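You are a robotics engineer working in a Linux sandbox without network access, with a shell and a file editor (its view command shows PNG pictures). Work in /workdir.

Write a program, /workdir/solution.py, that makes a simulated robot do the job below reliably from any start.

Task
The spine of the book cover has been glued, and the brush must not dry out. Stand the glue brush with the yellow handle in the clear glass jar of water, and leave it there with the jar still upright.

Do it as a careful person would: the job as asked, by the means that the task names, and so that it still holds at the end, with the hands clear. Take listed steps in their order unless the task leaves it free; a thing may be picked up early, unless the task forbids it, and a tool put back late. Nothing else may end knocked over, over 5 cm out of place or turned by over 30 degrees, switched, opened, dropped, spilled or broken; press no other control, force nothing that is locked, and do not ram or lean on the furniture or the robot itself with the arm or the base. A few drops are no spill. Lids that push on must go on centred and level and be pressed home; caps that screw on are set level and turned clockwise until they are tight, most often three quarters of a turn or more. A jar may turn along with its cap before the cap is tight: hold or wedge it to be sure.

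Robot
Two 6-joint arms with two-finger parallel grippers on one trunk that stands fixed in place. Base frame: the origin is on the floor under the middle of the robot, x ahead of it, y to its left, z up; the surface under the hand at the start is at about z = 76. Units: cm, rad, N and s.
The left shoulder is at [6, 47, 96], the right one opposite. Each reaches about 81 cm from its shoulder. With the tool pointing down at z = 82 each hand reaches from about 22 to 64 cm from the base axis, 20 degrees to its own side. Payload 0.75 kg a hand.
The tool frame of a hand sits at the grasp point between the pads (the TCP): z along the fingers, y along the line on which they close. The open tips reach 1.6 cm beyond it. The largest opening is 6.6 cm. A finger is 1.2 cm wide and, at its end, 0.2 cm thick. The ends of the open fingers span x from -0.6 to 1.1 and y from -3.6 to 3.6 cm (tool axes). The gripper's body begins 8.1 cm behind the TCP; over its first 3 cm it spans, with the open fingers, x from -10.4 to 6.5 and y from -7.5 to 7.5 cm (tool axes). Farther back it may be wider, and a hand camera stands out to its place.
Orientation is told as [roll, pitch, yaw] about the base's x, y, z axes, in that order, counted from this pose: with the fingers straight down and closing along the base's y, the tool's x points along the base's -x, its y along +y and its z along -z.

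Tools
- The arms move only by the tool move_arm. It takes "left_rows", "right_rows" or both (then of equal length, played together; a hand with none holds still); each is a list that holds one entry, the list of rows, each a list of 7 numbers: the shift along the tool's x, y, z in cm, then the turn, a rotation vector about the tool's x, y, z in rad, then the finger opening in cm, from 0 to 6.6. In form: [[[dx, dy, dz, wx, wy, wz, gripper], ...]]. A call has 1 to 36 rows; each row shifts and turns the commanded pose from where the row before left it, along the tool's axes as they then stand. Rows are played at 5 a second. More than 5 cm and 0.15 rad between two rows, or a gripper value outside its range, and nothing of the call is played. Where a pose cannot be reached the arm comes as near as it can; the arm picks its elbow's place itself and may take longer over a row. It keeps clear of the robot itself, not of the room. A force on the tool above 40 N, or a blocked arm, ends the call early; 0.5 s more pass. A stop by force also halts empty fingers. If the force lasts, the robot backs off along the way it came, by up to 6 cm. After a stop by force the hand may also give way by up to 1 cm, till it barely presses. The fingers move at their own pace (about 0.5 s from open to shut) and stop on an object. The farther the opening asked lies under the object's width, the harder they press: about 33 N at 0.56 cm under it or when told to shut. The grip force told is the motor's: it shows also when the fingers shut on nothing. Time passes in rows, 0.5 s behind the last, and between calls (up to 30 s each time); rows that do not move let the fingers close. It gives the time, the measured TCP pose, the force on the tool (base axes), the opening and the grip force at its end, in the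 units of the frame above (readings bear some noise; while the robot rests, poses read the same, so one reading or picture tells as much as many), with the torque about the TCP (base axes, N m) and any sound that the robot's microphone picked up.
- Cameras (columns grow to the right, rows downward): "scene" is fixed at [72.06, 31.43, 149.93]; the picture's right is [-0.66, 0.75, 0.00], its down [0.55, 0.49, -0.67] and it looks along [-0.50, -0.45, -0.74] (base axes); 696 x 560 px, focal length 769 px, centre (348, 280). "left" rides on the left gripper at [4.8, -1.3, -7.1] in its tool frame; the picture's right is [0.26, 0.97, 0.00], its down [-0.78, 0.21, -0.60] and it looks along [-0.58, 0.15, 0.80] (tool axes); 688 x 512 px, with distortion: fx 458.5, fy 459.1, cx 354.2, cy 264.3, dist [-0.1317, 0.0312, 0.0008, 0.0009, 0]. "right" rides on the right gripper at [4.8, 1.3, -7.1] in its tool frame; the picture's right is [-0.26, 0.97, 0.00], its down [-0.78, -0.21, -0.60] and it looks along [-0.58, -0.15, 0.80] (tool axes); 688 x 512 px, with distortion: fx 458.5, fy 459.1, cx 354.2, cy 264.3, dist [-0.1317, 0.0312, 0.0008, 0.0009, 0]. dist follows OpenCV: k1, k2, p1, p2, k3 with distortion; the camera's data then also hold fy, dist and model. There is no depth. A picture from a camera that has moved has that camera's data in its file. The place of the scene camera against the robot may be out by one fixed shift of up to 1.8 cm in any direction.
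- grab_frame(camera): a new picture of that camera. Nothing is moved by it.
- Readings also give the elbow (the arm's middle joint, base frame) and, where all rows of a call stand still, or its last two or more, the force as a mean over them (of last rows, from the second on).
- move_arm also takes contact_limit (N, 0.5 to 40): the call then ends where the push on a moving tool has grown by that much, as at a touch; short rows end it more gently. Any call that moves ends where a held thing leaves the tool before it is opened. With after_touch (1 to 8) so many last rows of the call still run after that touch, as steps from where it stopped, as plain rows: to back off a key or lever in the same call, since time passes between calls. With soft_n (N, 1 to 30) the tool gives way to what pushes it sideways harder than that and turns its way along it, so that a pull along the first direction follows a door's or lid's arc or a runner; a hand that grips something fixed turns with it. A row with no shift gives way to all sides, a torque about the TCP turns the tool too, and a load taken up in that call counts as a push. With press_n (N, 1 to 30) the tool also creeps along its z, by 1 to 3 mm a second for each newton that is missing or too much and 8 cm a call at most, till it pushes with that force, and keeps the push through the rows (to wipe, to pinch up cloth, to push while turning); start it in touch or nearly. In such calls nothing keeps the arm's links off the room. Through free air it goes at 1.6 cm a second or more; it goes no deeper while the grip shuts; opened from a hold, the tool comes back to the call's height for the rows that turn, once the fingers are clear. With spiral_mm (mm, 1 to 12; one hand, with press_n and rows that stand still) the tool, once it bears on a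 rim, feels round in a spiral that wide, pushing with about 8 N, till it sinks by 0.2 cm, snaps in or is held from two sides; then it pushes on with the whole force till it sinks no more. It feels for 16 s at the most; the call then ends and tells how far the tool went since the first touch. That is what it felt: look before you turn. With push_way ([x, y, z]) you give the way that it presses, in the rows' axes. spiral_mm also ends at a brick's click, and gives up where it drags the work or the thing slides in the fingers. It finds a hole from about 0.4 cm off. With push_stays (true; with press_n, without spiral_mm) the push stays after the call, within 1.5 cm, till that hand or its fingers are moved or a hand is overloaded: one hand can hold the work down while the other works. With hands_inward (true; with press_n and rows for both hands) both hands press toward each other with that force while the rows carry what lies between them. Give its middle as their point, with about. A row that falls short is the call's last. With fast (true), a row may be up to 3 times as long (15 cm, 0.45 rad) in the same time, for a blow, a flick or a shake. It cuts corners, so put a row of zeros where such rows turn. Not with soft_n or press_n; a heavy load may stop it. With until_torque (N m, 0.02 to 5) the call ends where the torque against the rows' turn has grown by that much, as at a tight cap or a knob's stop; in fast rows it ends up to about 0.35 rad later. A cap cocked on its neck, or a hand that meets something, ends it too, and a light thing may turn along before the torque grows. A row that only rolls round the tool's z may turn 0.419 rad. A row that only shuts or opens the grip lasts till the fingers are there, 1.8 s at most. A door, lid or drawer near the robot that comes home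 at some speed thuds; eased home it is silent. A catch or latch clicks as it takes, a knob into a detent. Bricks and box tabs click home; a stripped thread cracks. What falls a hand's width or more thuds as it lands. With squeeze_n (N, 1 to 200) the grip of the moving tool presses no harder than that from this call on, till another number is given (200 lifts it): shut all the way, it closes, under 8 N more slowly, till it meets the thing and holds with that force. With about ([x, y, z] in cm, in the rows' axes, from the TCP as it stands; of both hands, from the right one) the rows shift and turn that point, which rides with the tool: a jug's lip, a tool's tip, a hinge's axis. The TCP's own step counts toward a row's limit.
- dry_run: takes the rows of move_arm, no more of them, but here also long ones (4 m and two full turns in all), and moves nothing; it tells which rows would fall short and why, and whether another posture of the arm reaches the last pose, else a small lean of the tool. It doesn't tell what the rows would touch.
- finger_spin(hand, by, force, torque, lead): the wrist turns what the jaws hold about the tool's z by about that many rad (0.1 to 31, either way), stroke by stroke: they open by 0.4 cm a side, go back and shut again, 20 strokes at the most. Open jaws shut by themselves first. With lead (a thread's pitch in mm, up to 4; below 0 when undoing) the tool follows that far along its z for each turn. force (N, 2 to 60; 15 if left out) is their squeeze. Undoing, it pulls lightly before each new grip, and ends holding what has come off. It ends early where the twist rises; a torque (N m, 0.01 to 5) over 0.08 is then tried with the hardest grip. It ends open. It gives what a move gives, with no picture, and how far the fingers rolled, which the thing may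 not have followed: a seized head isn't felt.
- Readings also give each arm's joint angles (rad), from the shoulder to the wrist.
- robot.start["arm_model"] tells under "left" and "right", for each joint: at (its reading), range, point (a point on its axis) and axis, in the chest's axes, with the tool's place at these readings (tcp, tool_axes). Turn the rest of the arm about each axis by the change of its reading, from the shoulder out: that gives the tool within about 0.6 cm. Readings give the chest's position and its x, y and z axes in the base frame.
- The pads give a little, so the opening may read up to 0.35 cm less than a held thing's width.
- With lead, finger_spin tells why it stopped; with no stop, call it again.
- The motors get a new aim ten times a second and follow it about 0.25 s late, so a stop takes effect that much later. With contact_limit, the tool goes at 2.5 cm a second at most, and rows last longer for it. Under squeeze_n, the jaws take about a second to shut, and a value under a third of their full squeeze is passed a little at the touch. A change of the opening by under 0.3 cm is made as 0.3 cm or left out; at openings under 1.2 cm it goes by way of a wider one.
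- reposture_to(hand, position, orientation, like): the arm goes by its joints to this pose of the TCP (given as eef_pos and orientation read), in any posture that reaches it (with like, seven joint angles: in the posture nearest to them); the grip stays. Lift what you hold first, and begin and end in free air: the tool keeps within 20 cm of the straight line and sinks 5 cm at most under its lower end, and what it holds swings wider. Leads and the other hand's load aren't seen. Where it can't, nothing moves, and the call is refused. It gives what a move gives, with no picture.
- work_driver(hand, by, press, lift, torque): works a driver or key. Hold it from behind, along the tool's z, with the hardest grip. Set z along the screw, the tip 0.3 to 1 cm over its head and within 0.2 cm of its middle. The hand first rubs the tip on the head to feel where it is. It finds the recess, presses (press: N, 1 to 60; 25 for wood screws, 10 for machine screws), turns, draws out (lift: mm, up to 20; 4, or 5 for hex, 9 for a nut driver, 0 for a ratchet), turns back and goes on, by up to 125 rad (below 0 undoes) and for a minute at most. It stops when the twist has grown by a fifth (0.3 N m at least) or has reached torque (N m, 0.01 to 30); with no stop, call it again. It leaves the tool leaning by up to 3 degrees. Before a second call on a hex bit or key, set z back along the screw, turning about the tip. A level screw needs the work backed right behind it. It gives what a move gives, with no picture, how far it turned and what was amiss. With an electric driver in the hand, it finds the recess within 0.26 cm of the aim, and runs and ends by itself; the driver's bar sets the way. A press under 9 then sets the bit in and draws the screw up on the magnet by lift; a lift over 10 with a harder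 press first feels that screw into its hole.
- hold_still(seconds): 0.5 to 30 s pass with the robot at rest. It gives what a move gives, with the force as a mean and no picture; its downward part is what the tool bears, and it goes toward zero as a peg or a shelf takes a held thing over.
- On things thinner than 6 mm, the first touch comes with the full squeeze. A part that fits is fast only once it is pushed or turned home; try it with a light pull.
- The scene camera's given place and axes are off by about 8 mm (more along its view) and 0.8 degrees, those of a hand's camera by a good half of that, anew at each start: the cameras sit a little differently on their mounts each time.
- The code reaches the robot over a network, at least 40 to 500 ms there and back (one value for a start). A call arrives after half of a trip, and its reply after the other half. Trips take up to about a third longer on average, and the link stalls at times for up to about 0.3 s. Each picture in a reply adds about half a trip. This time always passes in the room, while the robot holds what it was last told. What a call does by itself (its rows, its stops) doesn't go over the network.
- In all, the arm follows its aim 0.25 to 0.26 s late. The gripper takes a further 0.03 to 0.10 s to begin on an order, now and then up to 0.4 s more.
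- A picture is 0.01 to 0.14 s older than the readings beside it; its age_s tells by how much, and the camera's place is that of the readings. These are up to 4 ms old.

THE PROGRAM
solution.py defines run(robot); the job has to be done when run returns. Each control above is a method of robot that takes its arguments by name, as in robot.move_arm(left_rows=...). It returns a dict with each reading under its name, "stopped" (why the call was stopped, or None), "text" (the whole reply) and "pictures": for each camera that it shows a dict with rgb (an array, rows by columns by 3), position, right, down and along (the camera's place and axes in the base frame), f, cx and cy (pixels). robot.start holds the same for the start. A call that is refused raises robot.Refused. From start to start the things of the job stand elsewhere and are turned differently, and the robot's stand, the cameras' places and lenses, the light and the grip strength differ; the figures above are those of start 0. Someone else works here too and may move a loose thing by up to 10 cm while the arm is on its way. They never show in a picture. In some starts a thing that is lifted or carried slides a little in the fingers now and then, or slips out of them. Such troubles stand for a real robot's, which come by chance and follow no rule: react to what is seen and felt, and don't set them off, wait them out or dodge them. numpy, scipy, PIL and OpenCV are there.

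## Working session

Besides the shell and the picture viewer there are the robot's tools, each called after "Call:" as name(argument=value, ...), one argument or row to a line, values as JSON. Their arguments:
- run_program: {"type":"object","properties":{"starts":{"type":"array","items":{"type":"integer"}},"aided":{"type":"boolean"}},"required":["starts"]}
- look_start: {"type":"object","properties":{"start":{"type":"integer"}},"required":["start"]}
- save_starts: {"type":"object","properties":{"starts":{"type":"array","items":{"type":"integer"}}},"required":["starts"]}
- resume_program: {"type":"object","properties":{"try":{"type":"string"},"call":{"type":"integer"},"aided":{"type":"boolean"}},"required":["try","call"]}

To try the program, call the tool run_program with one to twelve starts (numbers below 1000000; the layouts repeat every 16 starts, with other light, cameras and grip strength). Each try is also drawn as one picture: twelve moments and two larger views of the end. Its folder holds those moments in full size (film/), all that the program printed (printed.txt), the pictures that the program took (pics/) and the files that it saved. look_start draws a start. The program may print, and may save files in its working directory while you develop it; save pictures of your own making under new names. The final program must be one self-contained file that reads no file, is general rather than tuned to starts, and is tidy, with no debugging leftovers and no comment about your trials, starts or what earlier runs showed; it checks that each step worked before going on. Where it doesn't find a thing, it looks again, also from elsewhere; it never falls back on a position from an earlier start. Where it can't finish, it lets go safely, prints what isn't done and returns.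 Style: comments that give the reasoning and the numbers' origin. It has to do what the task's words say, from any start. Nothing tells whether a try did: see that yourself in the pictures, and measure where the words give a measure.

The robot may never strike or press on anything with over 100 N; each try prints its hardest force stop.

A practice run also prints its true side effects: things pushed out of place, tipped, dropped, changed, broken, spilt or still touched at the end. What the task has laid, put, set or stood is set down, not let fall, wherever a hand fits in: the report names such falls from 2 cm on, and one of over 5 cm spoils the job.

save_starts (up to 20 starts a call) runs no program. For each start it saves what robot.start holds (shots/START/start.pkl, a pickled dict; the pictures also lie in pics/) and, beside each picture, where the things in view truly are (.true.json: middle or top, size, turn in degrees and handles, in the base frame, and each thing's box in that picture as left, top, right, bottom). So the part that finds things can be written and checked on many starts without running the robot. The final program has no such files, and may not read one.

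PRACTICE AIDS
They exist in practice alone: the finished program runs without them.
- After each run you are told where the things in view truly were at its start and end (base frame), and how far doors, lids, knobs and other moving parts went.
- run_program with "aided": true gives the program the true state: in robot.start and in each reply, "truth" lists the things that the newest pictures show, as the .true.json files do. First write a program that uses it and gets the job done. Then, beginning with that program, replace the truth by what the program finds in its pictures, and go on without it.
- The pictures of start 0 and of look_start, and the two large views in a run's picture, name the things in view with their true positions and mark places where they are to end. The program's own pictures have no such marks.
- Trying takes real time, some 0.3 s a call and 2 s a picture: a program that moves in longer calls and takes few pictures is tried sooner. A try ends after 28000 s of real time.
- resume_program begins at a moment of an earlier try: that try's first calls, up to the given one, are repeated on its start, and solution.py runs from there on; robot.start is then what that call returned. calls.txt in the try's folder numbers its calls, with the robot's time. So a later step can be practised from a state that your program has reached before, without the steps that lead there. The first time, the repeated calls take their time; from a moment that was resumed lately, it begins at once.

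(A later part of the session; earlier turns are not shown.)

```bash
cd /workdir && sed -n 288,380p dev/p2.py; cat dev/dbg.py; cat dev/sum.sh
```

```text
    """Of standing the brush in the jar like this."""
    hand, entry = brush * hold.inverse(), over_mouth(brush, jar, ENTRY_GAP) * hold.inverse()
    return np.minimum(np.min([arm.ease(hand), arm.ease(entry),
                              arm.clearance(hand, jar, TALL_CLUTTER) / 2], 0), 1)


def plan_stand(arm, hold, jar, coming_from=None):
    """The merit, azimuth and lean of the best way to stand the brush in the jar.

    Left alone it leans on the rim by 25 to 35 degrees. Let go at 20 degrees it
    hardly falls, yet it has 1.2 cm to spare at the wall and the rim.
    """
    azimuth, lean = np.radians(combinations(np.arange(0, 360, 10), [20, 10, 0, -15]))
    brush = standing(jar, azimuth, lean)
    # The arm should leave the jar in view of the scene camera and of the other arm's side.
    entry = over_mouth(brush, jar, ENTRY_GAP) * hold.inverse()
    post = jar + WATCHED_HEIGHT * UP + 45 * bearing(azimuth_of(arm.partner.shoulder - jar), 0.6)
    in_view = np.mean([np.clip(arm.view_gap(entry, camera, jar) / 2, 0, 1)
                       for camera in (arm.scene_camera, post)], 0)
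    merit = stand_merit(arm, brush, hold, jar) * (1 - 0.6 * (lean.max() - lean)) * (1 + in_view) / 2
    rank = merit
    if coming_from is not None:  # of equals, take the one with the least turning
        way = arm.joints(brush * hold.inverse()) - arm.joints(coming_from)
        rank = merit / (1 + 0.05 * abs(way).max(1))
    best = rank.argmax()
    return merit[best], azimuth[best], lean[best]


def plan_post(arm, jar, used):
    """The best pose from which this free hand can watch the jar, or None.

    It should be close, clear of the other arm, not blinded by it, and at a
    good angle to the azimuths that are used already.
    """
    azimuth, rise, distance = combinations(
        np.radians(np.arange(0, 360, 10)), np.radians([32, 42, 52]), [31, 38, 47, 58, 70])
    poses = arm.sighting_pose(jar + WATCHED_HEIGHT * UP, azimuth, rise, distance)
    gap = np.minimum(arm.partner_gap(poses), arm.partner_gap(poses, sinking=JAR_H))
    free = arm.partner.view_gap(arm.partner.pose, poses.at(arm.mount.p), jar)
    ahead = poses.p[:, 0] - arm.shoulder[0] - 6  # a post stands between the shoulders
    merit = np.min([arm.ease(poses) * 2, arm.clearance(poses, jar, JAR_H) / 3, (gap - 6) / 4,
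                    free / 3, ahead / 3, np.ones_like(gap)], 0)
    # From above and from the robot's side the rim shows best: against the wood.
    merit *= (0.6 + 0.4 * np.sin(rise)) * (1 - 0.5 * np.maximum(np.cos(azimuth), 0)) / distance
    for taken in used:
        merit *= np.minimum(abs(np.sin(azimuth - taken)) / 0.7 + 0.05, 1)
    merit /= 1 + 0.05 * abs(arm.joints(poses) - arm.joints(arm.aim)).max(1)
    ranked = (poses.pick(i) for i in np.argsort(-merit)[:20] if merit[i] > 0)
    return next((pose for pose in ranked if arm.route(pose, jar)), None)


class Planner:
    """Chooses the arm and the hold, given where the jar stands."""

    def __init__(self, arms, jar):
        self.arms, self.jar = arms, jar
        side, tilt, grips = combinations(
            [-1, 1], np.radians(np.arange(-30, 41, 10)), [6.5, 9.5, 13, 14.5, 16.5])
        self.holds = pinched(side, tilt, grips)
        # Upright fingers get most pad on to the handle, which is thin near its tail.
        self.firmness = 1 - 0.3 * tilt ** 2 - 0.08 * np.maximum(grips - 13, 0)
        # For the jar, the grip must be firm and keep the fingers above the rim.
        self.standing = {
            arm: np.array([plan_stand(arm, self.holds.pick(i), jar)[0] if JAR_H + 2 < grip < 15
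                           else -1 for i, grip in enumerate(grips)]) for arm in arms}

    def best(self, brush, to_jar):
        """Merit, arm and hold for picking up the brush, and for standing it if to_jar."""
        options = []
        for arm in self.arms:
            merit = pick_merit(arm, brush, self.holds, self.jar)
            if to_jar:
                merit = np.minimum(merit, self.standing[arm])
            merit = merit * self.firmness
            options.append((merit.max(), arm, self.holds.pick(merit.argmax())))
        return max(options, key=lambda option: option[0])

    def handier_place(self, arm, hold, former, views):
        """Where on bare wood this arm should lay the brush for a hold that serves the jar."""
        x, y, azimuth = combinations(np.arange(-15, 16, 5), np.arange(-30, 31, 5),
                                     np.radians(np.arange(0, 360, 30)))
        shift = np.c_[x, y, 0 * x]
        places = lying(former.along(TAIL_AT / 2) + shift - TAIL_AT / 2 * bearing(azimuth), azimuth)
        # The patch reaches 3 cm beyond the brush, for the fingers and the cameras' errors.
        along, beside = combinations(np.arange(-3, TAIL_AT + 3), np.arange(-3, 4))
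        patches = places.p[:, None] + np.c_[along, 0 * along, beside] @ np.swapaxes(places.R, 1, 2)
        # The colours of wood and handle both count: the brush still lay there in these views.
        bare = np.max([sample(view.colour(8, 80, 0.4, 40), view.project(patches)).mean(1)
                       for view in views], 0)
        merit = pick_merit(arm, places, hold, self.jar)
        free = (bare > 0.94) & (norm(patches - self.jar, axis=-1).min(1) > JAR_R + 2) & (merit > 0.3)
        ranked = [(min(merit[i], self.best(places.pick(i), True)[0], 0.8)
                   + 3 * (bare[i] - 1) - 0.005 * norm(shift[i]), i) for i in np.flatnonzero(free)]


# ======== debug harness
import pickle as _pk, traceback as _tb
_run=run
def run(robot):
    np.set_printoptions(precision=2,suppress=True,linewidth=200)
    S={'truth':robot.start.get('truth'),'n':0};out=open('dbg.txt','w')
    def log(*a): print(*a,file=out,flush=True)
    def tr(name):
        for t in S['truth'] or []:
            if t['name']==name: return t
    def trs():
        b,j=tr('glue brush'),tr('water jar')
        return (f"B{b['centre']} y{b.get('yaw')} t{b.get('tilt')} z{b.get('foot_top_z')}" if b else '')+(f" J{j['centre']} t{j.get('tilt')}" if j else '')
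    class P:
        Refused=robot.Refused;start=robot.start
        def __getattr__(s,n):
            def f(**k):
                r=getattr(robot,n)(**k);S['n']+=1;S['truth']=r.get('truth')
                if n=='move_arm':
                    h='left' if 'left_rows' in k else 'right';a=[x for x in S['job'].arms if x.name==h][0]
                    log(f"  {S['n']} t{r['t']} {h[0]} n{len(k[h+'_rows'][0])}",r[h+'_eef_pos'],'lag',np.array(r[h+'_eef_pos'])-a.aim.p,'F',r[h+'_contact_force'],'w',r[h+'_width'],r['stopped'] or '',[f'{q}:{v}' for q,v in r.items() if 'reach' in q or 'sound' in q or 'hear' in q] or '',trs())
                elif n=='grab_frame': log(f"  {S['n']} pic",k['camera'],trs())
                return r
            return f
    g=globals()
    def wrap(o,n,fmt,pre=False):
        f=g[n] if o is None else getattr(o,n)
        def w(*a,**k):
            if pre: log(n,fmt(a,None))
            r=f(*a,**k)
            if not pre: log(n,fmt(a,r))
            return r
        g.__setitem__(n,w) if o is None else setattr(o,n,w)
    def bs(b): return f"c{b.along(9.3)} tip{b.p} yaw{np.degrees(np.arctan2(-b.R[1,0],-b.R[0,0])):.0f} el{np.degrees(np.arcsin(b.R[2,0])):.0f}"
    def hs(h): return f"side{-np.sign(h.R[0,0]):.0f} tilt{np.degrees(np.arcsin(-h.R[2,0])):.0f} sw{np.degrees(np.arcsin(h.R[1,0])):.0f} grip{(PINCH-h.p)@h.R[:,0]:.1f}"
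    wrap(Job,'__init__',lambda a,r:S.__setitem__('job',a[0]),True)
    wrap(Job,'survey',lambda a,r:f"jar{a[0].jar} {bs(a[0].brush) if a[0].brush else None}")
    wrap(Job,'pick_up',lambda a,r:f"{a[1].name} {hs(a[2])} merit {pick_merit(a[1],a[0].brush,a[2],a[0].jar):.2f} stand {np.array(plan_stand(a[1],a[2],a[0].jar))*[1,57.3,57.3]}",True)
    wrap(Planner,'handier_place',lambda a,r:bs(r))
    wrap(Job,'lower_into_jar',lambda a,r:np.degrees(a[2]),True)
    wrap(None,'jar_has_gone',lambda a,r:r)
    wrap(None,'plan_post',lambda a,r:r and r.at(a[0].mount.p)-a[1])
    wrap(None,'camera_side_error',lambda a,r:r and round(r,2))
    wrap(None,'fit_lying',lambda a,r:f"{bs(r[0])} rel{r[0].inverse().at(a[2][-1])} misfit {r[1]:.1f} marks {list(a[0][-1].marks)}")
    wrap(None,'fit_held',lambda a,r:f"n{len(a[0])} {bs(r[0])} jar{r[1]} rel{r[0].along(9.3)-r[1]} misfit {r[2]:.2f} {hs(a[1].inverse()*r[0])}"+(f" ERR{r[0].along(9.3)-r[1]-(np.array(tr('glue brush')['centre'])-[*tr('water jar')['centre'][:2],76])}" if tr('glue brush') and tr('water jar') else ''))
    wrap(None,'see_jar',lambda a,r:r and f"{r.foot} {r.score:.2f}")
    wrap(None,'see_held',lambda a,r:r and list(r.marks))
    wrap(None,'see_standing',lambda a,r:bool(r))
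    _p=print
    def pr(*a,**k):
        _p(*a,**k)
        if not k: log('>>>',*a)
    g['print']=pr
    _run(P())
# summary of a batch: sum.sh NNN
for d in $(ls -d /workdir/runs/$1_* | sort -V); do echo "== $d  pics $(grep -c ' pic ' $d/dbg.txt) $(grep -o ' t[0-9.]* [lr] ' $d/dbg.txt | tail -1) jarNone $(sed 1,4d $d/dbg.txt | grep -c 'see_jar None') heldNone $(grep -c 'see_held None' $d/dbg.txt) standFalse $(grep -c 'see_standing False' $d/dbg.txt) lie $(grep fit_lying $d/dbg.txt | grep -o 'misfit [0-9.]*' | cut -d' ' -f2 | tr '\n' ' ')"; grep "^pick_up\|>>>\|handier\|jar_has_gone True" $d/dbg.txt | cut -c1-150; grep fit_held $d/dbg.txt | sed 's/ c\[.*misfit/ misfit/'; done
```

Call:
run_program(
  starts=[124,125,126,127,128,129,130,131,132,133,134,135],
)

```text
start 124: the program ran to its end; ended at 163 s after 102 calls; force stops 0; side effects: none; picture: runs/019_start124/film.png
truly, at the start (base frame, cm): glue brush middle [31.9, -10.4, 76.4], turned -24.0 degrees; water jar middle [42.0, 6.4, 80.8], turned 60.0 degrees; eraser middle [58.0, -14.0, 76.6], turned -65.0 degrees; glue pot middle [60.5, 23.5, 78.3], turned -90.0 degrees; bone folder middle [60.4, 5.2, 76.3], turned -78.0 degrees; pencil middle [63.5, -12.5, 76.4], turned -96.0 degrees; grey board middle [59.5, -30.5, 76.1], turned -4.0 degrees
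truly, at the end (base frame, cm): glue brush middle [43.6, 7.7, 84.2], turned -148.0 degrees; water jar middle [42.0, 6.4, 80.8], turned 60.0 degrees; glue pot middle [60.5, 23.5, 78.3], turned -90.0 degrees; bone folder middle [60.4, 5.2, 76.3], turned -78.0 degrees; ruler middle [58.0, -71.0, 76.1], turned -88.0 degrees; grey board middle [59.5, -30.5, 76.1], turned -4.0 degrees
truly, parts that move: front board turns from 90 (shut) to 0 (open) degrees: 0 at the start, 0 to 0 on the way, 0 at the end
Setback: the brush has moved.
Setback: the brush slipped out of the fingers.
Done: the brush stands in the upright jar.

start 125: the program ran to its end; ended at 124 s after 67 calls; force stops 0; side effects: none; picture: runs/019_start125/film.png
truly, at the start (base frame, cm): glue brush middle [36.4, -13.9, 76.4], turned -67.0 degrees; water jar middle [39.2, 11.3, 80.8], turned -16.0 degrees; grey board middle [54.5, -15.5, 76.1], turned -4.0 degrees; eraser middle [53.0, 1.0, 76.6], turned -65.0 degrees; pencil middle [58.5, 2.5, 76.4], turned -96.0 degrees; bone folder middle [55.5, 20.2, 76.3], turned -78.0 degrees
truly, at the end (base frame, cm): glue brush middle [41.0, 12.4, 84.2], turned -149.0 degrees; water jar middle [39.2, 11.3, 80.8], turned -16.0 degrees; glue pot middle [55.5, 38.5, 78.3], turned -90.0 degrees; bone folder middle [55.5, 20.2, 76.3], turned -78.0 degrees; ruler middle [53.0, -56.0, 76.1], turned -88.0 degrees; sponge middle [56.5, 53.0, 77.5]; foil sheet middle [67.4, 36.4, 76.1], its own corners [[62.6, 44.0, 76.1], [62.3, 29.0, 76.0], [72.3, 28.9, 76.0], [72.6, 43.8, 76.1]], 100% lying open; eraser middle [53.0, 1.0, 76.6], turned -65.0 degrees; pencil middle [58.5, 2.5, 76.4], turned -96.0 degrees; press screw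 middle [74.5, -56.9, 101.7], turned to 0.0 degrees (shut 0.0, open 2925.0); press platen middle [74.5, -55.5, 86.7], slid to 0.0 (shut 0.0, open 6.5)
truly, parts that move: cover spine turns from 90 (shut) to 0 (open) degrees: -0 at the start, -0 to -0 on the way, -0 at the end; front board turns from 90 (shut) to 0 (open) degrees: 0 at the start, 0 to 0 on the way, 0 at the end; press screw turns from 0 (shut) to 2925 (open) degrees: 0 at the start, 0 to 0 on the way, 0 at the end; press platen slides from 0 (shut) to 65 (open) mm: 0 at the start, 0 to 0 on the way, 0 at the end
Setback: the brush is no longer under the hand.
Done: the brush stands in the upright jar.

start 126: the program ran to its end; ended at 176 s after 99 calls; force stops 0; side effects: none; picture: runs/019_start126/film.png
truly, at the start (base frame, cm): glue brush middle [28.1, -0.9, 76.4], turned -87.0 degrees; water jar middle [33.7, 25.4, 80.8], turned -51.0 degrees; eraser middle [53.0, -9.0, 76.6], turned -65.0 degrees; sponge middle [56.5, 43.0, 77.5]; glue pot middle [55.5, 28.5, 78.3], turned -90.0 degrees; bone folder middle [55.4, 10.2, 76.3], turned -78.0 degrees; pencil middle [58.5, -7.5, 76.4], turned -96.0 degrees; cotton rag middle [54.6, 57.4, 77.0], its own corners [[58.4, 61.8, 76.1], [63.7, 55.5, 76.1], [48.1, 49.3, 76.1], [50.7, 60.1, 76.5]], 64% lying open
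truly, at the end (base frame, cm): glue brush middle [35.6, 26.3, 84.2], turned -150.0 degrees; water jar middle [33.7, 25.4, 80.8], turned -51.0 degrees; cotton rag middle [54.6, 57.4, 77.0], its own corners [[58.4, 61.8, 76.1], [63.7, 55.5, 76.1], [48.1, 49.3, 76.1], [50.7, 60.1, 76.5]], 64% lying open; eraser middle [53.0, -9.0, 76.6], turned -65.0 degrees; sponge middle [56.5, 43.0, 77.5]; bone folder middle [55.4, 10.2, 76.3], turned -78.0 degrees; pencil middle [58.5, -7.5, 76.4], turned -96.0 degrees; glue pot middle [55.5, 28.5, 78.3], turned -90.0 degrees; grey board middle [54.5, -25.5, 76.1], turned -4.0 degrees
truly, parts that move: front board turns from 90 (shut) to 0 (open) degrees: 0 at the start, 0 to 0 on the way, 0 at the end; cover spine turns from 90 (shut) to 0 (open) degrees: -0 at the start, -0 to -0 on the way, -0 at the end
Setback: the brush slipped out of the fingers.
Setback: the brush has moved.
Done: the brush stands in the upright jar.

start 127: the program ran to its end; ended at 78 s after 50 calls; force stops 0; side effects: none; picture: runs/019_start127/film.png
truly, at the start (base frame, cm): glue brush middle [36.5, 2.2, 76.4], turned 166.0 degrees; water jar middle [35.7, 18.6, 80.8], turned -146.0 degrees; eraser middle [53.0, -9.0, 76.6], turned -65.0 degrees; pencil middle [58.5, -7.5, 76.4], turned -96.0 degrees; glue pot middle [55.5, 28.5, 78.3], turned -90.0 degrees; bone folder middle [55.5, 10.2, 76.3], turned -78.0 degrees; grey board middle [54.5, -25.5, 76.1], turned -4.0 degrees
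truly, at the end (base frame, cm): glue brush middle [37.8, 18.7, 84.2], turned 180.0 degrees; water jar middle [35.7, 18.6, 80.8], turned -146.0 degrees; eraser middle [53.0, -9.0, 76.6], turned -65.0 degrees; cotton rag middle [54.6, 57.4, 77.0], its own corners [[58.4, 61.8, 76.1], [63.7, 55.4, 76.1], [48.1, 49.3, 76.1], [50.7, 60.1, 76.5]], 64% lying open; sponge middle [56.5, 43.0, 77.5]; pencil middle [58.5, -7.5, 76.4], turned -96.0 degrees; grey board middle [54.5, -25.5, 76.1], turned -4.0 degrees; bone folder middle [55.5, 10.2, 76.3], turned -78.0 degrees; glue pot middle [55.5, 28.5, 78.3], turned -90.0 degrees
truly, parts that move: cover spine turns from 90 (shut) to 0 (open) degrees: -0 at the start, -0 to -0 on the way, -0 at the end; front board turns from 90 (shut) to 0 (open) degrees: 0 at the start, 0 to 0 on the way, 0 at the end
Done: the brush stands in the upright jar.

start 128: the program ran to its end; ended at 71 s after 51 calls; force stops 0; side effects: none; picture: runs/019_start128/film.png
truly, at the start (base frame, cm): glue brush middle [38.4, -13.3, 76.4], turned -157.0 degrees; water jar middle [43.3, 13.0, 80.8], turned 11.0 degrees; eraser middle [58.0, -9.0, 76.6], turned -65.0 degrees; bone folder middle [60.4, 10.2, 76.3], turned -78.0 degrees; grey board middle [59.5, -25.5, 76.1], turned -4.0 degrees; glue pot middle [60.5, 28.5, 78.3], turned -90.0 degrees; pencil middle [63.5, -7.5, 76.4], turned -96.0 degrees
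truly, at the end (base frame, cm): glue brush middle [45.0, 11.8, 84.2], turned 145.0 degrees; water jar middle [43.3, 13.0, 80.8], turned 11.0 degrees; glue pot middle [60.5, 28.5, 78.3], turned -90.0 degrees; bone folder middle [60.4, 10.2, 76.3], turned -78.0 degrees; sponge middle [61.5, 43.0, 77.5]; ruler middle [58.0, -66.0, 76.1], turned -88.0 degrees; foil sheet middle [72.4, 26.5, 76.1], its own corners [[67.6, 34.0, 76.1], [67.3, 19.1, 76.0], [77.3, 18.9, 76.0], [77.5, 33.9, 76.1]], 100% lying open; cotton rag middle [59.6, 57.4, 77.0], its own corners [[63.4, 61.8, 76.1], [68.7, 55.5, 76.1], [53.1, 49.3, 76.1], [55.7, 60.1, 76.5]], 64% lying open
Done: the brush stands in the upright jar.

start 129: the program ran to its end; ended at 63 s after 50 calls; force stops 0; side effects: none; picture: runs/019_start129/film.png
truly, at the start (base frame, cm): glue brush middle [30.3, -6.2, 76.4], turned -27.0 degrees; water jar middle [44.0, 9.5, 80.8], turned -46.0 degrees; glue pot middle [55.5, 28.5, 78.3], turned -90.0 degrees; bone folder middle [55.4, 10.2, 76.3], turned -78.0 degrees; sponge middle [56.5, 43.0, 77.5]; foil sheet middle [67.4, 26.5, 76.1], its own corners [[62.6, 34.0, 76.1], [62.3, 19.1, 76.0], [72.3, 18.9, 76.0], [72.5, 33.9, 76.1]], 100% lying open; eraser middle [53.0, -9.0, 76.6], turned -65.0 degrees; grey board middle [54.5, -25.5, 76.1], turned -4.0 degrees; pencil middle [58.5, -7.5, 76.4], turned -96.0 degrees
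truly, at the end (base frame, cm): glue brush middle [42.8, 7.8, 84.1], turned 58.0 degrees; water jar middle [44.0, 9.5, 80.8], turned -46.0 degrees; eraser middle [53.0, -9.0, 76.6], turned -65.0 degrees; pencil middle [58.5, -7.5, 76.4], turned -96.0 degrees; cotton rag middle [54.6, 57.4, 77.0], its own corners [[58.4, 61.8, 76.1], [63.7, 55.5, 76.1], [48.1, 49.3, 76.1], [50.7, 60.1, 76.5]], 64% lying open; bone folder middle [55.4, 10.2, 76.3], turned -78.0 degrees; grey board middle [54.5, -25.5, 76.1], turned -4.0 degrees; sponge middle [56.5, 43.0, 77.5]; glue pot middle [55.5, 28.5, 78.3], turned -90.0 degrees
truly, parts that move: front board turns from 90 (shut) to 0 (open) degrees: 0 at the start, 0 to 0 on the way, 0 at the end; cover spine turns from 90 (shut) to 0 (open) degrees: -0 at the start, -0 to -0 on the way, -0 at the end
Done: the brush stands in the upright jar.

start 130: the program ran to its end; ended at 118 s after 64 calls; force stops 0; side effects: none; picture: runs/019_start130/film.png
truly, at the start (base frame, cm): glue brush middle [29.6, -10.0, 76.4], turned 10.0 degrees; water jar middle [40.3, 6.3, 80.8], turned 122.0 degrees; eraser middle [53.0, -19.0, 76.6], turned -65.0 degrees; bone folder middle [55.4, 0.2, 76.3], turned -78.0 degrees; glue pot middle [55.5, 18.5, 78.3], turned -90.0 degrees; pencil middle [58.5, -17.5, 76.4], turned -96.0 degrees
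truly, at the end (base frame, cm): glue brush middle [40.1, 8.4, 84.1], turned -80.0 degrees; water jar middle [40.3, 6.3, 80.8], turned 122.0 degrees; grey board middle [54.5, -35.5, 76.1], turned -4.0 degrees; ruler middle [53.0, -76.0, 76.1], turned -88.0 degrees; glue pot middle [55.5, 18.5, 78.3], turned -90.0 degrees; iron weight middle [67.8, -48.8, 79.9], turned -90.0 degrees; bone folder middle [55.4, 0.2, 76.3], turned -78.0 degrees
truly, parts that move: front board turns from 90 (shut) to 0 (open) degrees: 0 at the start, 0 to 0 on the way, 0 at the end
Done: the brush stands in the upright jar.

start 131: the program ran to its end; ended at 117 s after 74 calls; force stops 0; side effects: none; picture: runs/019_start131/film.png
truly, at the start (base frame, cm): glue brush middle [41.3, -7.7, 76.4], turned 108.0 degrees; water jar middle [38.3, 16.3, 80.8], turned 127.0 degrees; eraser middle [58.0, -4.0, 76.6], turned -65.0 degrees; grey board middle [59.5, -20.5, 76.1], turned -4.0 degrees; bone folder middle [60.5, 15.2, 76.3], turned -78.0 degrees; pencil middle [63.5, -2.5, 76.4], turned -96.0 degrees; glue pot middle [60.5, 33.5, 78.3], turned -90.0 degrees
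truly, at the end (base frame, cm): glue brush middle [39.7, 17.9, 84.1], turned -134.0 degrees; water jar middle [38.3, 16.3, 80.8], turned 127.0 degrees; bone folder middle [60.5, 15.2, 76.3], turned -78.0 degrees; ruler middle [58.0, -61.0, 76.1], turned -88.0 degrees
Setback: the brush has moved.
Done: the brush stands in the upright jar.

start 132: the program ran to its end; ended at 84 s after 53 calls; force stops 0; side effects: none; picture: runs/019_start132/film.png
truly, at the start (base frame, cm): glue brush middle [48.1, -17.6, 76.4], turned -93.0 degrees; water jar middle [42.2, 6.9, 80.8], turned -78.0 degrees; bone folder middle [65.5, 10.2, 76.3], turned -78.0 degrees; eraser middle [63.0, -9.0, 76.6], turned -65.0 degrees; grey board middle [64.5, -25.5, 76.1], turned -4.0 degrees
truly, at the end (base frame, cm): glue brush middle [41.8, 8.9, 84.1], turned -80.0 degrees; water jar middle [42.2, 6.9, 80.8], turned -78.0 degrees; ruler middle [63.0, -66.0, 76.1], turned -88.0 degrees
truly, parts that move: cover spine turns from 90 (shut) to 0 (open) degrees: -0 at the start, -0 to -0 on the way, -0 at the end
Done: the brush stands in the upright jar.

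start 133: the program ran to its end; ended at 92 s after 52 calls; force stops 0; side effects: none; picture: runs/019_start133/film.png
truly, at the start (base frame, cm): glue brush middle [42.0, -13.6, 76.4], turned 78.0 degrees; water jar middle [42.8, 11.9, 80.8], turned 99.0 degrees
truly, at the end (base frame, cm): glue brush middle [44.8, 12.6, 84.2], turned -151.0 degrees; water jar middle [42.8, 11.9, 80.8], turned 99.0 degrees; glue pot middle [65.5, 38.5, 78.3], turned -90.0 degrees; bone folder middle [65.5, 20.2, 76.3], turned -78.0 degrees; ruler middle [63.0, -56.0, 76.1], turned -88.0 degrees; eraser middle [63.0, 1.0, 76.6], turned -65.0 degrees; pencil middle [68.5, 2.5, 76.4], turned -96.0 degrees
Done: the brush stands in the upright jar.

start 134: the program ran to its end; ended at 76 s after 50 calls; force stops 0; side effects: none; picture: runs/019_start134/film.png
truly, at the start (base frame, cm): glue brush middle [40.0, -15.7, 76.4], turned 138.0 degrees; water jar middle [47.6, 13.4, 80.8], turned -105.0 degrees; bone folder middle [60.4, 5.2, 76.3], turned -78.0 degrees; glue pot middle [60.5, 23.5, 78.3], turned -90.0 degrees; eraser middle [58.0, -14.0, 76.6], turned -65.0 degrees
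truly, at the end (base frame, cm): glue brush middle [46.0, 12.1, 84.2], turned 47.0 degrees; water jar middle [47.6, 13.4, 80.8], turned -104.0 degrees; glue pot middle [60.5, 23.5, 78.3], turned -90.0 degrees; sponge middle [61.5, 38.0, 77.5]; ruler middle [58.0, -71.0, 76.1], turned -88.0 degrees; bone folder middle [60.4, 5.2, 76.3], turned -78.0 degrees; grey board middle [59.5, -30.5, 76.1], turned -4.0 degrees; foil sheet middle [72.4, 21.4, 76.1], its own corners [[67.6, 29.0, 76.1], [67.3, 14.0, 76.0], [77.3, 13.9, 76.0], [77.6, 28.8, 76.1]], 100% lying open
truly, parts that move: cover spine turns from 90 (shut) to 0 (open) degrees: -0 at the start, -0 to -0 on the way, -0 at the end; front board turns from 90 (shut) to 0 (open) degrees: 0 at the start, 0 to 0 on the way, 0 at the end
Done: the brush stands in the upright jar.

start 135: the program ran to its end; ended at 77 s after 53 calls; force stops 0; side effects: none; picture: runs/019_start135/film.png
truly, at the start (base frame, cm): glue brush middle [40.0, -1.2, 76.4], turned -55.0 degrees; water jar middle [42.1, 13.5, 80.8], turned -169.0 degrees
truly, at the end (base frame, cm): glue brush middle [43.8, 14.8, 84.2], turned -151.0 degrees; water jar middle [42.1, 13.5, 80.8], turned -169.0 degrees; ruler middle [58.0, -61.0, 76.1], turned -88.0 degrees
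Done: the brush stands in the upright jar.
```

```bash
cd /workdir && sh dev/sum.sh 019; for s in 124 126; do echo ---- $s; grep -n -B12 -A6 'slipped' runs/019_start$s/dbg.txt | cut -c1-220; cat runs/019_start$s/printed.txt; done
```

```text
== /workdir/runs/019_start124  pics 32  t161.6 r  jarNone 2 heldNone 0 standFalse 0 lie 0.2 0.7 5.9 8.1 0.2 0.2 0.4 0.4 0.5 0.5 0.2 0.2 0.2 0.2 0.2 0.4 
pick_up right side1 tilt0 sw0 grip13.0 merit 1.00 stand [ 0.91 30.   20.  ]
>>> Setback: the brush has moved.
pick_up right side-1 tilt10 sw0 grip13.0 merit 1.00 stand [ 0.99 30.   20.  ]
>>> Setback: the brush slipped out of the fingers.
pick_up right side-1 tilt10 sw0 grip13.0 merit 1.00 stand [ 0.99 30.   20.  ]
>>> Done: the brush stands in the upright jar.
fit_held n2 misfit 0.29 side-1 tilt10 sw-1 grip13.4
fit_held n2 misfit 0.29 side-1 tilt9 sw-2 grip13.3
fit_held n2 misfit 0.30 side-1 tilt10 sw-2 grip13.3
== /workdir/runs/019_start125  pics 22  t123.0 r  jarNone 1 heldNone 0 standFalse 0 lie 0.1 1.0 0.1 1.0 1.0 1.0 1.1 1.2 
pick_up right side1 tilt0 sw0 grip13.0 merit 1.00 stand [ 0.97 30.   20.  ]
>>> Setback: the brush is no longer under the hand.
pick_up right side1 tilt0 sw0 grip13.0 merit 1.00 stand [ 0.97 30.   20.  ]
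>>> Done: the brush stands in the upright jar.
fit_held n2 misfit 0.26 side1 tilt1 sw4 grip14.5
fit_held n2 misfit 0.19 side1 tilt1 sw6 grip14.5
fit_held n2 misfit 0.18 side1 tilt2 sw5 grip14.4
== /workdir/runs/019_start126  pics 31  t174.6 l  jarNone 2 heldNone 0 standFalse 0 lie 0.6 0.8 1.2 1.6 2.0 2.3 0.8 0.8 21.0 0.7 0.9 1.2 1.6 2.1 2.3 
pick_up left side-1 tilt10 sw0 grip13.0 merit 1.00 stand [  0.98 300.02  20.  ]
>>> Setback: the brush slipped out of the fingers.
pick_up left side-1 tilt10 sw0 grip13.0 merit 1.00 stand [  0.98 300.02  20.  ]
>>> Setback: the brush has moved.
pick_up left side-1 tilt10 sw0 grip13.0 merit 1.00 stand [  0.98 300.02  20.  ]
>>> Done: the brush stands in the upright jar.
fit_held n2 misfit 0.36 side-1 tilt14 sw-0 grip13.2
fit_held n2 misfit 0.36 side-1 tilt14 sw-0 grip13.3
fit_held n2 misfit 0.38 side-1 tilt14 sw-0 grip13.4
== /workdir/runs/019_start127  pics 16  t76.9 l  jarNone 0 heldNone 0 standFalse 0 lie 0.2 0.9 1.1 1.2 1.2 1.3 
pick_up left side1 tilt0 sw0 grip13.0 merit 0.87 stand [  0.91 290.02  20.  ]
>>> Done: the brush stands in the upright jar.
fit_held n2 misfit 0.40 side1 tilt1 sw7 grip14.7
fit_held n2 misfit 0.31 side1 tilt0 sw7 grip14.8
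fit_held n2 misfit 0.30 side1 tilt1 sw7 grip14.6
== /workdir/runs/019_start128  pics 16  t70.1 r  jarNone 0 heldNone 0 standFalse 0 lie 0.1 0.3 0.4 0.4 0.4 0.5 
pick_up right side1 tilt0 sw0 grip13.0 merit 1.00 stand [ 0.79 30.    0.  ]
>>> Done: the brush stands in the upright jar.
fit_held n2 misfit 0.28 side1 tilt-0 sw1 grip13.3
fit_held n2 misfit 0.30 side1 tilt-0 sw1 grip13.1
fit_held n2 misfit 0.39 side1 tilt0 sw1 grip13.1
== /workdir/runs/019_start129  pics 16  t62.3 l  jarNone 0 heldNone 0 standFalse 0 lie 0.2 0.9 1.0 1.0 1.0 1.0 
pick_up left side-1 tilt20 sw0 grip13.0 merit 1.00 stand [  1.   230.02  20.  ]
>>> Done: the brush stands in the upright jar.
fit_held n2 misfit 0.32 side-1 tilt21 sw1 grip11.0
fit_held n2 misfit 0.27 side-1 tilt21 sw1 grip11.0
fit_held n2 misfit 0.30 side-1 tilt21 sw1 grip11.1
== /workdir/runs/019_start130  pics 21  t117.3 l  jarNone 3 heldNone 1 standFalse 0 lie 0.4 0.4 0.6 0.5 0.7 0.8 
pick_up right side1 tilt0 sw0 grip13.0 merit 1.00 stand [ 0.79 10.    0.  ]
>>> Done: the brush stands in the upright jar.
fit_held n2 misfit 0.52 side1 tilt-1 sw-2 grip15.0
fit_held n2 misfit 0.38 side1 tilt-1 sw-3 grip15.1
fit_held n2 misfit 0.50 side1 tilt-1 sw-2 grip15.1
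== /workdir/runs/019_start131  pics 25  t115.8 r  jarNone 3 heldNone 1 standFalse 0 lie 0.1 0.7 8.1 0.2 1.0 1.0 0.9 1.0 1.2 
pick_up right side1 tilt0 sw0 grip13.0 merit 1.00 stand [ 0.9 40.  10. ]
>>> Setback: the brush has moved.
pick_up right side1 tilt0 sw0 grip13.0 merit 1.00 stand [ 0.9 40.  10. ]
>>> Done: the brush stands in the upright jar.
fit_held n2 misfit 0.43 side1 tilt7 sw-2 grip12.8
fit_held n2 misfit 0.31 side1 tilt6 sw-3 grip12.8
fit_held n2 misfit 0.35 side1 tilt7 sw-3 grip12.5
== /workdir/runs/019_start132  pics 17  t83.3 l  jarNone 0 heldNone 0 standFalse 1 lie 0.1 1.1 1.1 1.3 1.3 1.3 
pick_up right side1 tilt0 sw0 grip13.0 merit 1.00 stand [ 0.9 20.  10. ]
>>> Done: the brush stands in the upright jar.
fit_held n2 misfit 0.31 side1 tilt-0 sw6 grip15.3
fit_held n2 misfit 0.19 side1 tilt-0 sw6 grip15.4
fit_held n2 misfit 0.29 side1 tilt-0 sw6 grip15.2
== /workdir/runs/019_start133  pics 16  t90.8 r  jarNone 0 heldNone 0 standFalse 0 lie 0.1 0.2 0.5 0.6 0.7 0.8 
pick_up right side1 tilt0 sw0 grip13.0 merit 1.00 stand [ 0.91 30.   20.  ]
>>> Done: the brush stands in the upright jar.
fit_held n2 misfit 0.26 side1 tilt-2 sw1 grip13.1
fit_held n2 misfit 0.26 side1 tilt-1 sw1 grip12.8
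fit_held n2 misfit 0.25 side1 tilt-1 sw0 grip12.8
== /workdir/runs/019_start134  pics 16  t75.2 r  jarNone 0 heldNone 0 standFalse 0 lie 0.3 0.5 0.7 0.7 0.7 0.8 
pick_up right side1 tilt10 sw0 grip13.0 merit 1.00 stand [ 0.76 80.01  0.  ]
>>> Done: the brush stands in the upright jar.
fit_held n2 misfit 0.30 side1 tilt9 sw2 grip12.0
fit_held n2 misfit 0.38 side1 tilt9 sw3 grip12.0
fit_held n2 misfit 0.39 side1 tilt9 sw3 grip11.9
== /workdir/runs/019_start135  pics 17  t76.8 r  jarNone 1 heldNone 0 standFalse 0 lie 0.1 0.3 0.5 0.5 0.6 0.6 
pick_up right side1 tilt-10 sw0 grip14.5 merit 0.67 stand [ 0.82 40.   10.  ]
>>> Done: the brush stands in the upright jar.
fit_held n2 misfit 0.27 side1 tilt-10 sw1 grip15.0
fit_held n2 misfit 0.30 side1 tilt-10 sw1 grip15.0
fit_held n2 misfit 0.30 side1 tilt-10 sw1 grip15.0
---- 124
62-  32 t56.2 r n2 [35.1, -11.72, 78.26] lag [0.16 0.35 0.73] F [0.5, -0.6, 5.3] w 3.6   
63-  33 t57.4 r n2 [35.09, -11.71, 78.03] lag [0.15 0.36 0.75] F [0.0, 0.7, 5.4] w 3.6   
64-  34 t58.5 r n2 [35.11, -11.72, 77.96] lag [0.17 0.35 0.93] F [-1.9, 0.4, 9.8] w 3.62   
65-  35 t59.5 r n2 [35.12, -11.71, 77.96] lag [0.18 0.36 1.18] F [-4.2, -3.2, 13.8] w 3.65   
66-  36 t60.5 r n1 [35.12, -11.71, 77.96] lag [0.18 0.36 0.93] F [-0.1, 1.1, 11.9] w 3.65   
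67-  37 t61.4 r n1 [35.12, -11.72, 77.96] lag [0.18 0.35 0.68] F [0.2, 1.5, 7.3] w 3.64   
68-  38 t62.2 r n1 [35.1, -11.75, 77.96] lag [0.16 0.32 0.43] F [-1.8, -1.5, 2.8] w 3.56   
69-  39 pic right 
70-camera_side_error None
71-fit_lying c[ 38.65 -13.32  76.15] tip[ 47.16 -17.08  76.15] yaw-24 el0 rel[12.97 -0.63 -0.02] misfit 0.5 marks [6.0, 2.2]
72-  40 t64.6 r n5 [35.09, -11.82, 77.94] lag [0.15 0.25 0.41] F [-1.0, -1.3, 2.4] w 0.72   
73-  41 t67.7 r n10 [34.9, -12.32, 88.58] lag [-0.04 -0.25 -2.65] F [4.6, 6.8, 2.4] w 0.0 stopped in row 10 (right hand): the held thing left the tool; the commanded pose is now the measured one  
74:>>> Setback: the brush slipped out of the fingers.
75-  42 t69.0 l n3 [33.78, 51.92, 103.0] lag [ 0.06 -0.05 -0.49] F [1.4, -0.3, 0.8] w 6.61   
76-  43 t71.3 r n3 [34.89, -12.32, 88.54] lag [-0.01  0.   -0.04] F [4.6, 5.0, 2.5] w 3.6   
77-  44 t72.4 r n2 [34.77, -12.61, 89.27] lag [-0.13 -0.29 -1.27] F [0.5, 0.6, -8.3] w 3.6   
78-  45 t75.0 r n9 [31.65, -13.86, 102.31] lag [ 0.04  0.07 -1.29] F [0.6, 1.7, -7.5] w 6.61   
79-  46 t78.9 l n16 [31.88, 14.34, 103.58] lag [0.16 0.37 0.09] F [-11.0, 13.0, -4.8] w 6.61   
80-  47 pic scene 
Setback: the brush has moved.
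Setback: the brush slipped out of the fingers.
Done: the brush stands in the upright jar.
---- 126
32-  16 t28.5 l n2 [27.99, 3.99, 78.5] lag [ 0.31 -0.    0.25] F [-0.1, -1.4, 6.0] w 3.6   
33-  17 t29.9 l n2 [27.95, 3.98, 78.19] lag [ 0.27 -0.01  0.19] F [-0.6, 0.1, 6.0] w 3.6   
34-  18 t31.2 l n2 [27.96, 3.97, 78.17] lag [ 0.28 -0.02  0.42] F [-1.0, 0.8, 10.1] w 3.6   
35-  19 t32.5 l n2 [27.96, 3.96, 78.17] lag [ 0.28 -0.03  0.67] F [-0.8, 3.8, 13.6] w 3.62   
36-  20 t33.6 l n1 [27.97, 3.96, 78.17] lag [ 0.29 -0.03  0.42] F [-1.8, 3.6, 10.4] w 3.62   
37-  21 t34.7 l n1 [27.97, 3.97, 78.17] lag [ 0.29 -0.02  0.17] F [-1.7, 2.8, 7.3] w 3.62   
38-  22 t35.8 l n1 [27.96, 3.98, 78.17] lag [ 0.28 -0.01 -0.08] F [3.5, -7.0, 2.2] w 3.6   
39-  23 pic left 
40-camera_side_error -0.06
41-fit_lying c[28.22  0.15 77.55] tip[29.01 -9.12 77.55] yaw-85 el0 rel[12.93  0.56 -0.07] misfit 2.3 marks [6.0, 2.2]
42-  24 t38.8 l n5 [27.94, 4.03, 78.17] lag [ 0.26  0.04 -0.08] F [0.1, -0.3, 2.6] w 0.7   
43-  25 t41.7 l n10 [27.73, 4.66, 85.92] lag [ 0.05  0.67 -5.91] F [-4.5, 8.8, -1.3] w 0.0 stopped in row 8 (left hand): the held thing left the tool; the commanded pose is now the measured one  
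44:>>> Setback: the brush slipped out of the fingers.
45-  26 t43.4 l n3 [27.78, 4.66, 85.9] lag [ 0.05  0.   -0.02] F [1.2, -2.8, 1.0] w 3.6   
46-  27 t45.2 l n4 [27.57, 5.08, 89.07] lag [-0.16  0.42 -1.45] F [-1.0, 0.1, -8.5] w 3.6   
47-  28 t46.7 r n3 [33.87, -51.94, 102.88] lag [ 0.02 -0.13 -0.66] F [4.3, 0.0, 1.9] w 6.6   
48-  29 t51.0 l n17 [31.75, 13.81, 102.31] lag [-0.01 -0.11 -1.15] F [2.4, -3.8, -5.4] w 6.6   
49-  30 t55.2 r n16 [31.87, -14.38, 103.63] lag [ 0.02 -0.57  0.09] F [-12.8, -13.4, -5.7] w 6.6   
50-  31 pic scene 
Setback: the brush slipped out of the fingers.
Setback: the brush has moved.
Done: the brush stands in the upright jar.
```

View /workdir/runs/019_start124/film.png

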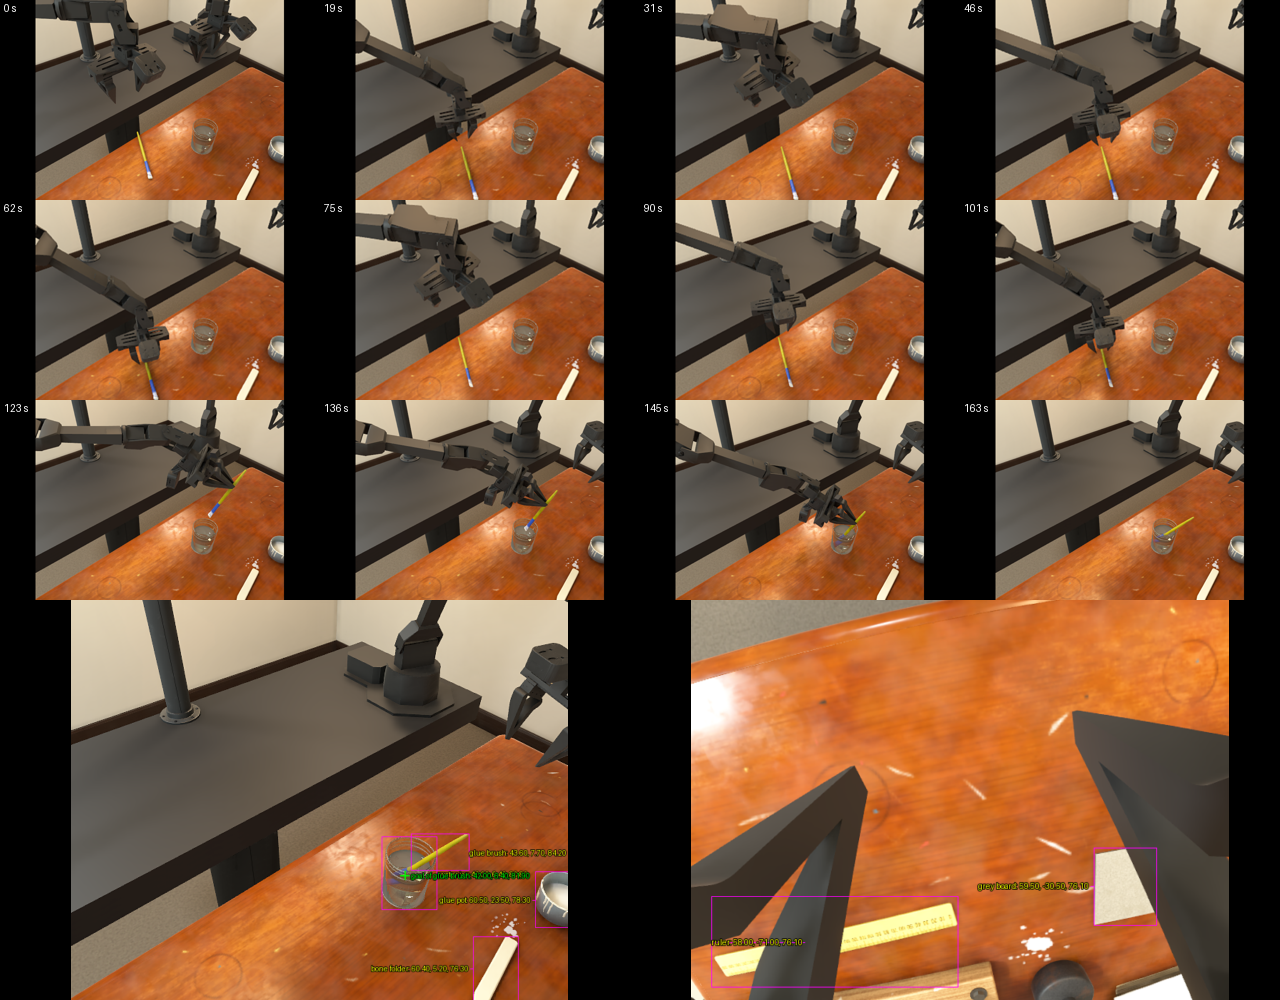

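```bash
cd /workdir && ls runs | tail -3 && cmp dev/sol.py dev/sol_v018.py && echo same; awk 'length>100{print FILENAME": "FNR": "length": "$0}' dev/p1.py dev/p2.py; python3 -m pyflakes dev/sol.py 2>&1 | head; grep -n -i "trial\|start [0-9]\|earlier\|run \|runs\|truth\|open(" dev/sol.py
```

```text
019_start133
019_start134
019_start135
same
dev/p1.py: 378: 103:     if sample(view.wood | view.light, ends[1] + past).min() > 0.5:  # it ends, rather than being hidden
dev/p1.py: 457: 104:         parts = [brush_misfit(s, lambda q, s=s, c=c: s.view.project(c + (q - c) @ spin), brush_at(x), 4)
dev/p1.py: 501: 101:             parts.append((project(np.array([jar_foot, jar_foot + JAR_H * UP])) - seen).ravel() / 1.2)
dev/p1.py: 524: 112:                 off = np.maximum(norm(tails - tail, axis=1), segment_distance(view.project(rests), lower, tail))
dev/p2.py: 65: 104:         elbow = np.arccos((span ** 2 - self.upper ** 2 - self.fore ** 2) / (2 * self.upper * self.fore))
dev/p2.py: 78: 106:         return Pose(self.elbow(joints) + self.fore * fore[..., 2] + self.hand_length * axes[..., 2], axes)
dev/p2.py: 145: 102:             reply = self.robot.move_arm(**{self.name + "_rows": [np.array(rows).tolist()]}, **options)
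dev/p2.py: 168: 104:         self.line(Pose(self.aim.p + target.p - now.p, target.R @ now.R.T @ self.aim.R), step, **options)
dev/p2.py: 378: 101:         free = (bare > 0.94) & (norm(patches - self.jar, axis=-1).min(1) > JAR_R + 2) & (merit > 0.3)
dev/p2.py: 433: 104:         """The brush in the hand's camera, near where it is expected; the ferrule may be out of view."""
dev/p2.py: 464: 102:         arm.travel(hover.shifted(np.clip((self.brush.along(11) - seen) @ way, -8, 8) * way), self.jar)
dev/p2.py: 547: 103:         """Measure the hold and the jar anew; returns the jar's sightings, or none if they disagree."""
dev/p2.py: 559: 105:         """Whether the brush is within this offset and angle of the plan, which the hold still serves."""
python3.13: No module named pyflakes
104:    A brush's pose sits at the bristles' tip. Its first axis runs up the handle
815:# Merits run from 0 (barely possible) to 1 (room for every usual error).
1210:    """Run a step; False, with the reason printed, if it meets a setback."""
```

```bash
cd /workdir && python3 - <<'E'
import ast,re
src=open('dev/sol.py').read()
t=ast.parse(src)
names=set()
for n in ast.walk(t):
    if isinstance(n,(ast.FunctionDef,ast.ClassDef)): names.add(n.name)
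for n in t.body:
    if isinstance(n,ast.Assign):
        for x in ast.walk(n.targets[0]):
            if isinstance(x,ast.Name): names.add(x.id)
for n in sorted(names):
    c=len(re.findall(r'\b'+n+r'\b',src))
    if c<2: print('unused',n)
E
grep -n "#" dev/sol.py | sed 's/^\([0-9]*\):.*  # /\1: /' | cut -c1-140
```

```text
unused __mul__
21: as told; the fingers feel for the exact height
23:# The brush, measured in pictures: distances from the bristles' tip to the blue
24:# ferrule, to the yellow handle and to the handle's tail.
27:# The jar, measured likewise: outer radius, height, water level, inner floor.
30:# The fingertips end 1.6 beyond the TCP, so with them on the table the handle's
31:# axis is pinched one radius short of that.
35: 1.4 to spare on each side of the handle
36: the tapered handle, less what the pads give
38:# The hand as balls (x, y, z, radius) in the tool frame, from its told size and
39:# its outline in pictures. The first six are the fingers at PICK_OPEN.
43: rail
44: motor and wrist
45: cameras
49:# The robot's own deck: front edge and top, from the shoulder, as its self-collision check has them.
57:# ---------------------------------------------------------------- geometry
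152:# ------------------------------------------------------------------ seeing
161: How far the told pose may be off (cm, rad), from the robot's description.
167: keeps the corners that straightening pushes outward
176: against grain
179: For glass: a coarse and a fine picture, each with its reach in pixels.
186: neither robot nor handle
217:# The glass has no colour of its own, but four of its edges show pale against
218:# the wood: the near foot, the water's far edge, the far rim and the wet sides.
226: the foot is rounded off
227: inside the wall
270: range shows least
292: To a tilted hand camera the table seems higher or lower than it is.
295: in reach
298: a quick first sieve
307: A jar in plain view scores 0.5 to 0.9; with one edge absent 0.375 is the most.
317: a shift of about 2 cm
320:# ends: pixels on the axis at both ends of what shows, the bristles' side first.
321:# marks: pixels of FERRULE_AT, HANDLE_AT and TAIL_AT, as far as they show.
361: not a ferrule that joins this handle
374: the white bristles
378: it ends, rather than being hidden
396: The wood's hue is near 22 degrees and the handle's near 55. No one limit
397: parts them: warm light reddens the handle and glare turns the wood yellow.
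398: Likewise the ferrule may be washed out, or lie against something bluish.
456: The camera's own error on its mount, half a degree, is 4 pixels.
490: Between flat pads the brush can swing and slide, but hardly turn sideways.
503: from its size
516: Where the tail can be: the bristles anywhere from mid-floor to the far wall.
542: lost against something dark
548:# -------------------------------------------------------------------- arms
550:# Spots (ahead, outward) on which each hand looks down to search its half of
551:# the table, and the one over which it is out of the other's way.
559: the tool's axes at orientation [0, 0, 0]
569: The upper arm is cranked: its line leans further than its joint reads.
573: as last commanded
574: the brush in the tool frame, while it is held
576: of its camera
577: measurements of how far it sits off sideways
579: the other arm
633: clear of its own base
636: a straight wrist makes both rolls race
693: Friction leaves the tool up to 3 cm off its aim; more means it was held up.
725: gentle at both ends
732: The jar may be moved meanwhile, so keep above its height everywhere: by
733: as much as at both ends, though what exceeds 5 cm counts ever less.
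741: a row may take 5 cm and 0.15 rad
772: Where the handle overhangs the edge there is nothing to feel: stop at the top's level.
782: Ease off, so that the fingers can slide; the joints' friction keeps the hand down.
814:# ---------------------------------------------------------------- planning
815:# Merits run from 0 (barely possible) to 1 (room for every usual error).
817: an eraser by the brush, a glue pot by the jar
818: of the bristles over the rim while they are lined up
819: midway between the jar's foot and the fingers over it
848: The arm should leave the jar in view of the scene camera and of the other arm's side.
855: of equals, take the one with the least turning
873: a post stands between the shoulders
876: From above and from the robot's side the rim shows best: against the wood.
893: Upright fingers get most pad on to the handle, which is thin near its tail.
895: For the jar, the grip must be firm and keep the fingers above the rim.
917: The patch reaches 3 cm beyond the brush, for the fingers and the cameras' errors.
920: The colours of wood and handle both count: the brush still lay there in these views.
930:# --------------------------------------------------------------------- job
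939: its foot
940: as it lies, or lay before it was lifted
946: takes the fingers out of the camera's view
960: The hand that is nearer the other's half goes first, to make room.
969: The scene camera's word counts last, as it is the best calibrated.
984: The median, because near the table a fingertip's shadow can pass for the finger.
1004: For the first look, stand off along the brush so that its handle shows
1005: in the upper half of the picture, which the fingers leave free.
1029: From here on only down and sideways: a joint that turns back upsets the lag.
1051: If it has swung far in the fingers, the table will swing it back.
1055: The survey's views serve once: should that place fail, it goes back where it lay.
1080: more than a camera errs
1095: a fresh reading, which also tells of a slip
1099: something moved between the pictures
1123: Arrive 3 cm higher, which leaves room for a brush that has slid.
1131: What is left is made up for on the way down; the mouth has 2.8 cm to spare.
1139: Look once more with the bristles in the mouth: from there on the wall keeps them in.
1147: Each leg makes up for the lag of the one before; the last allows for the pictures' error.
1149: the floor is not felt yet
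1162: Draw the fingers back off the handle before going up.
1180: ask for more room after each false start
1200: they are out of date now
1213: the last: a fit without solution
```

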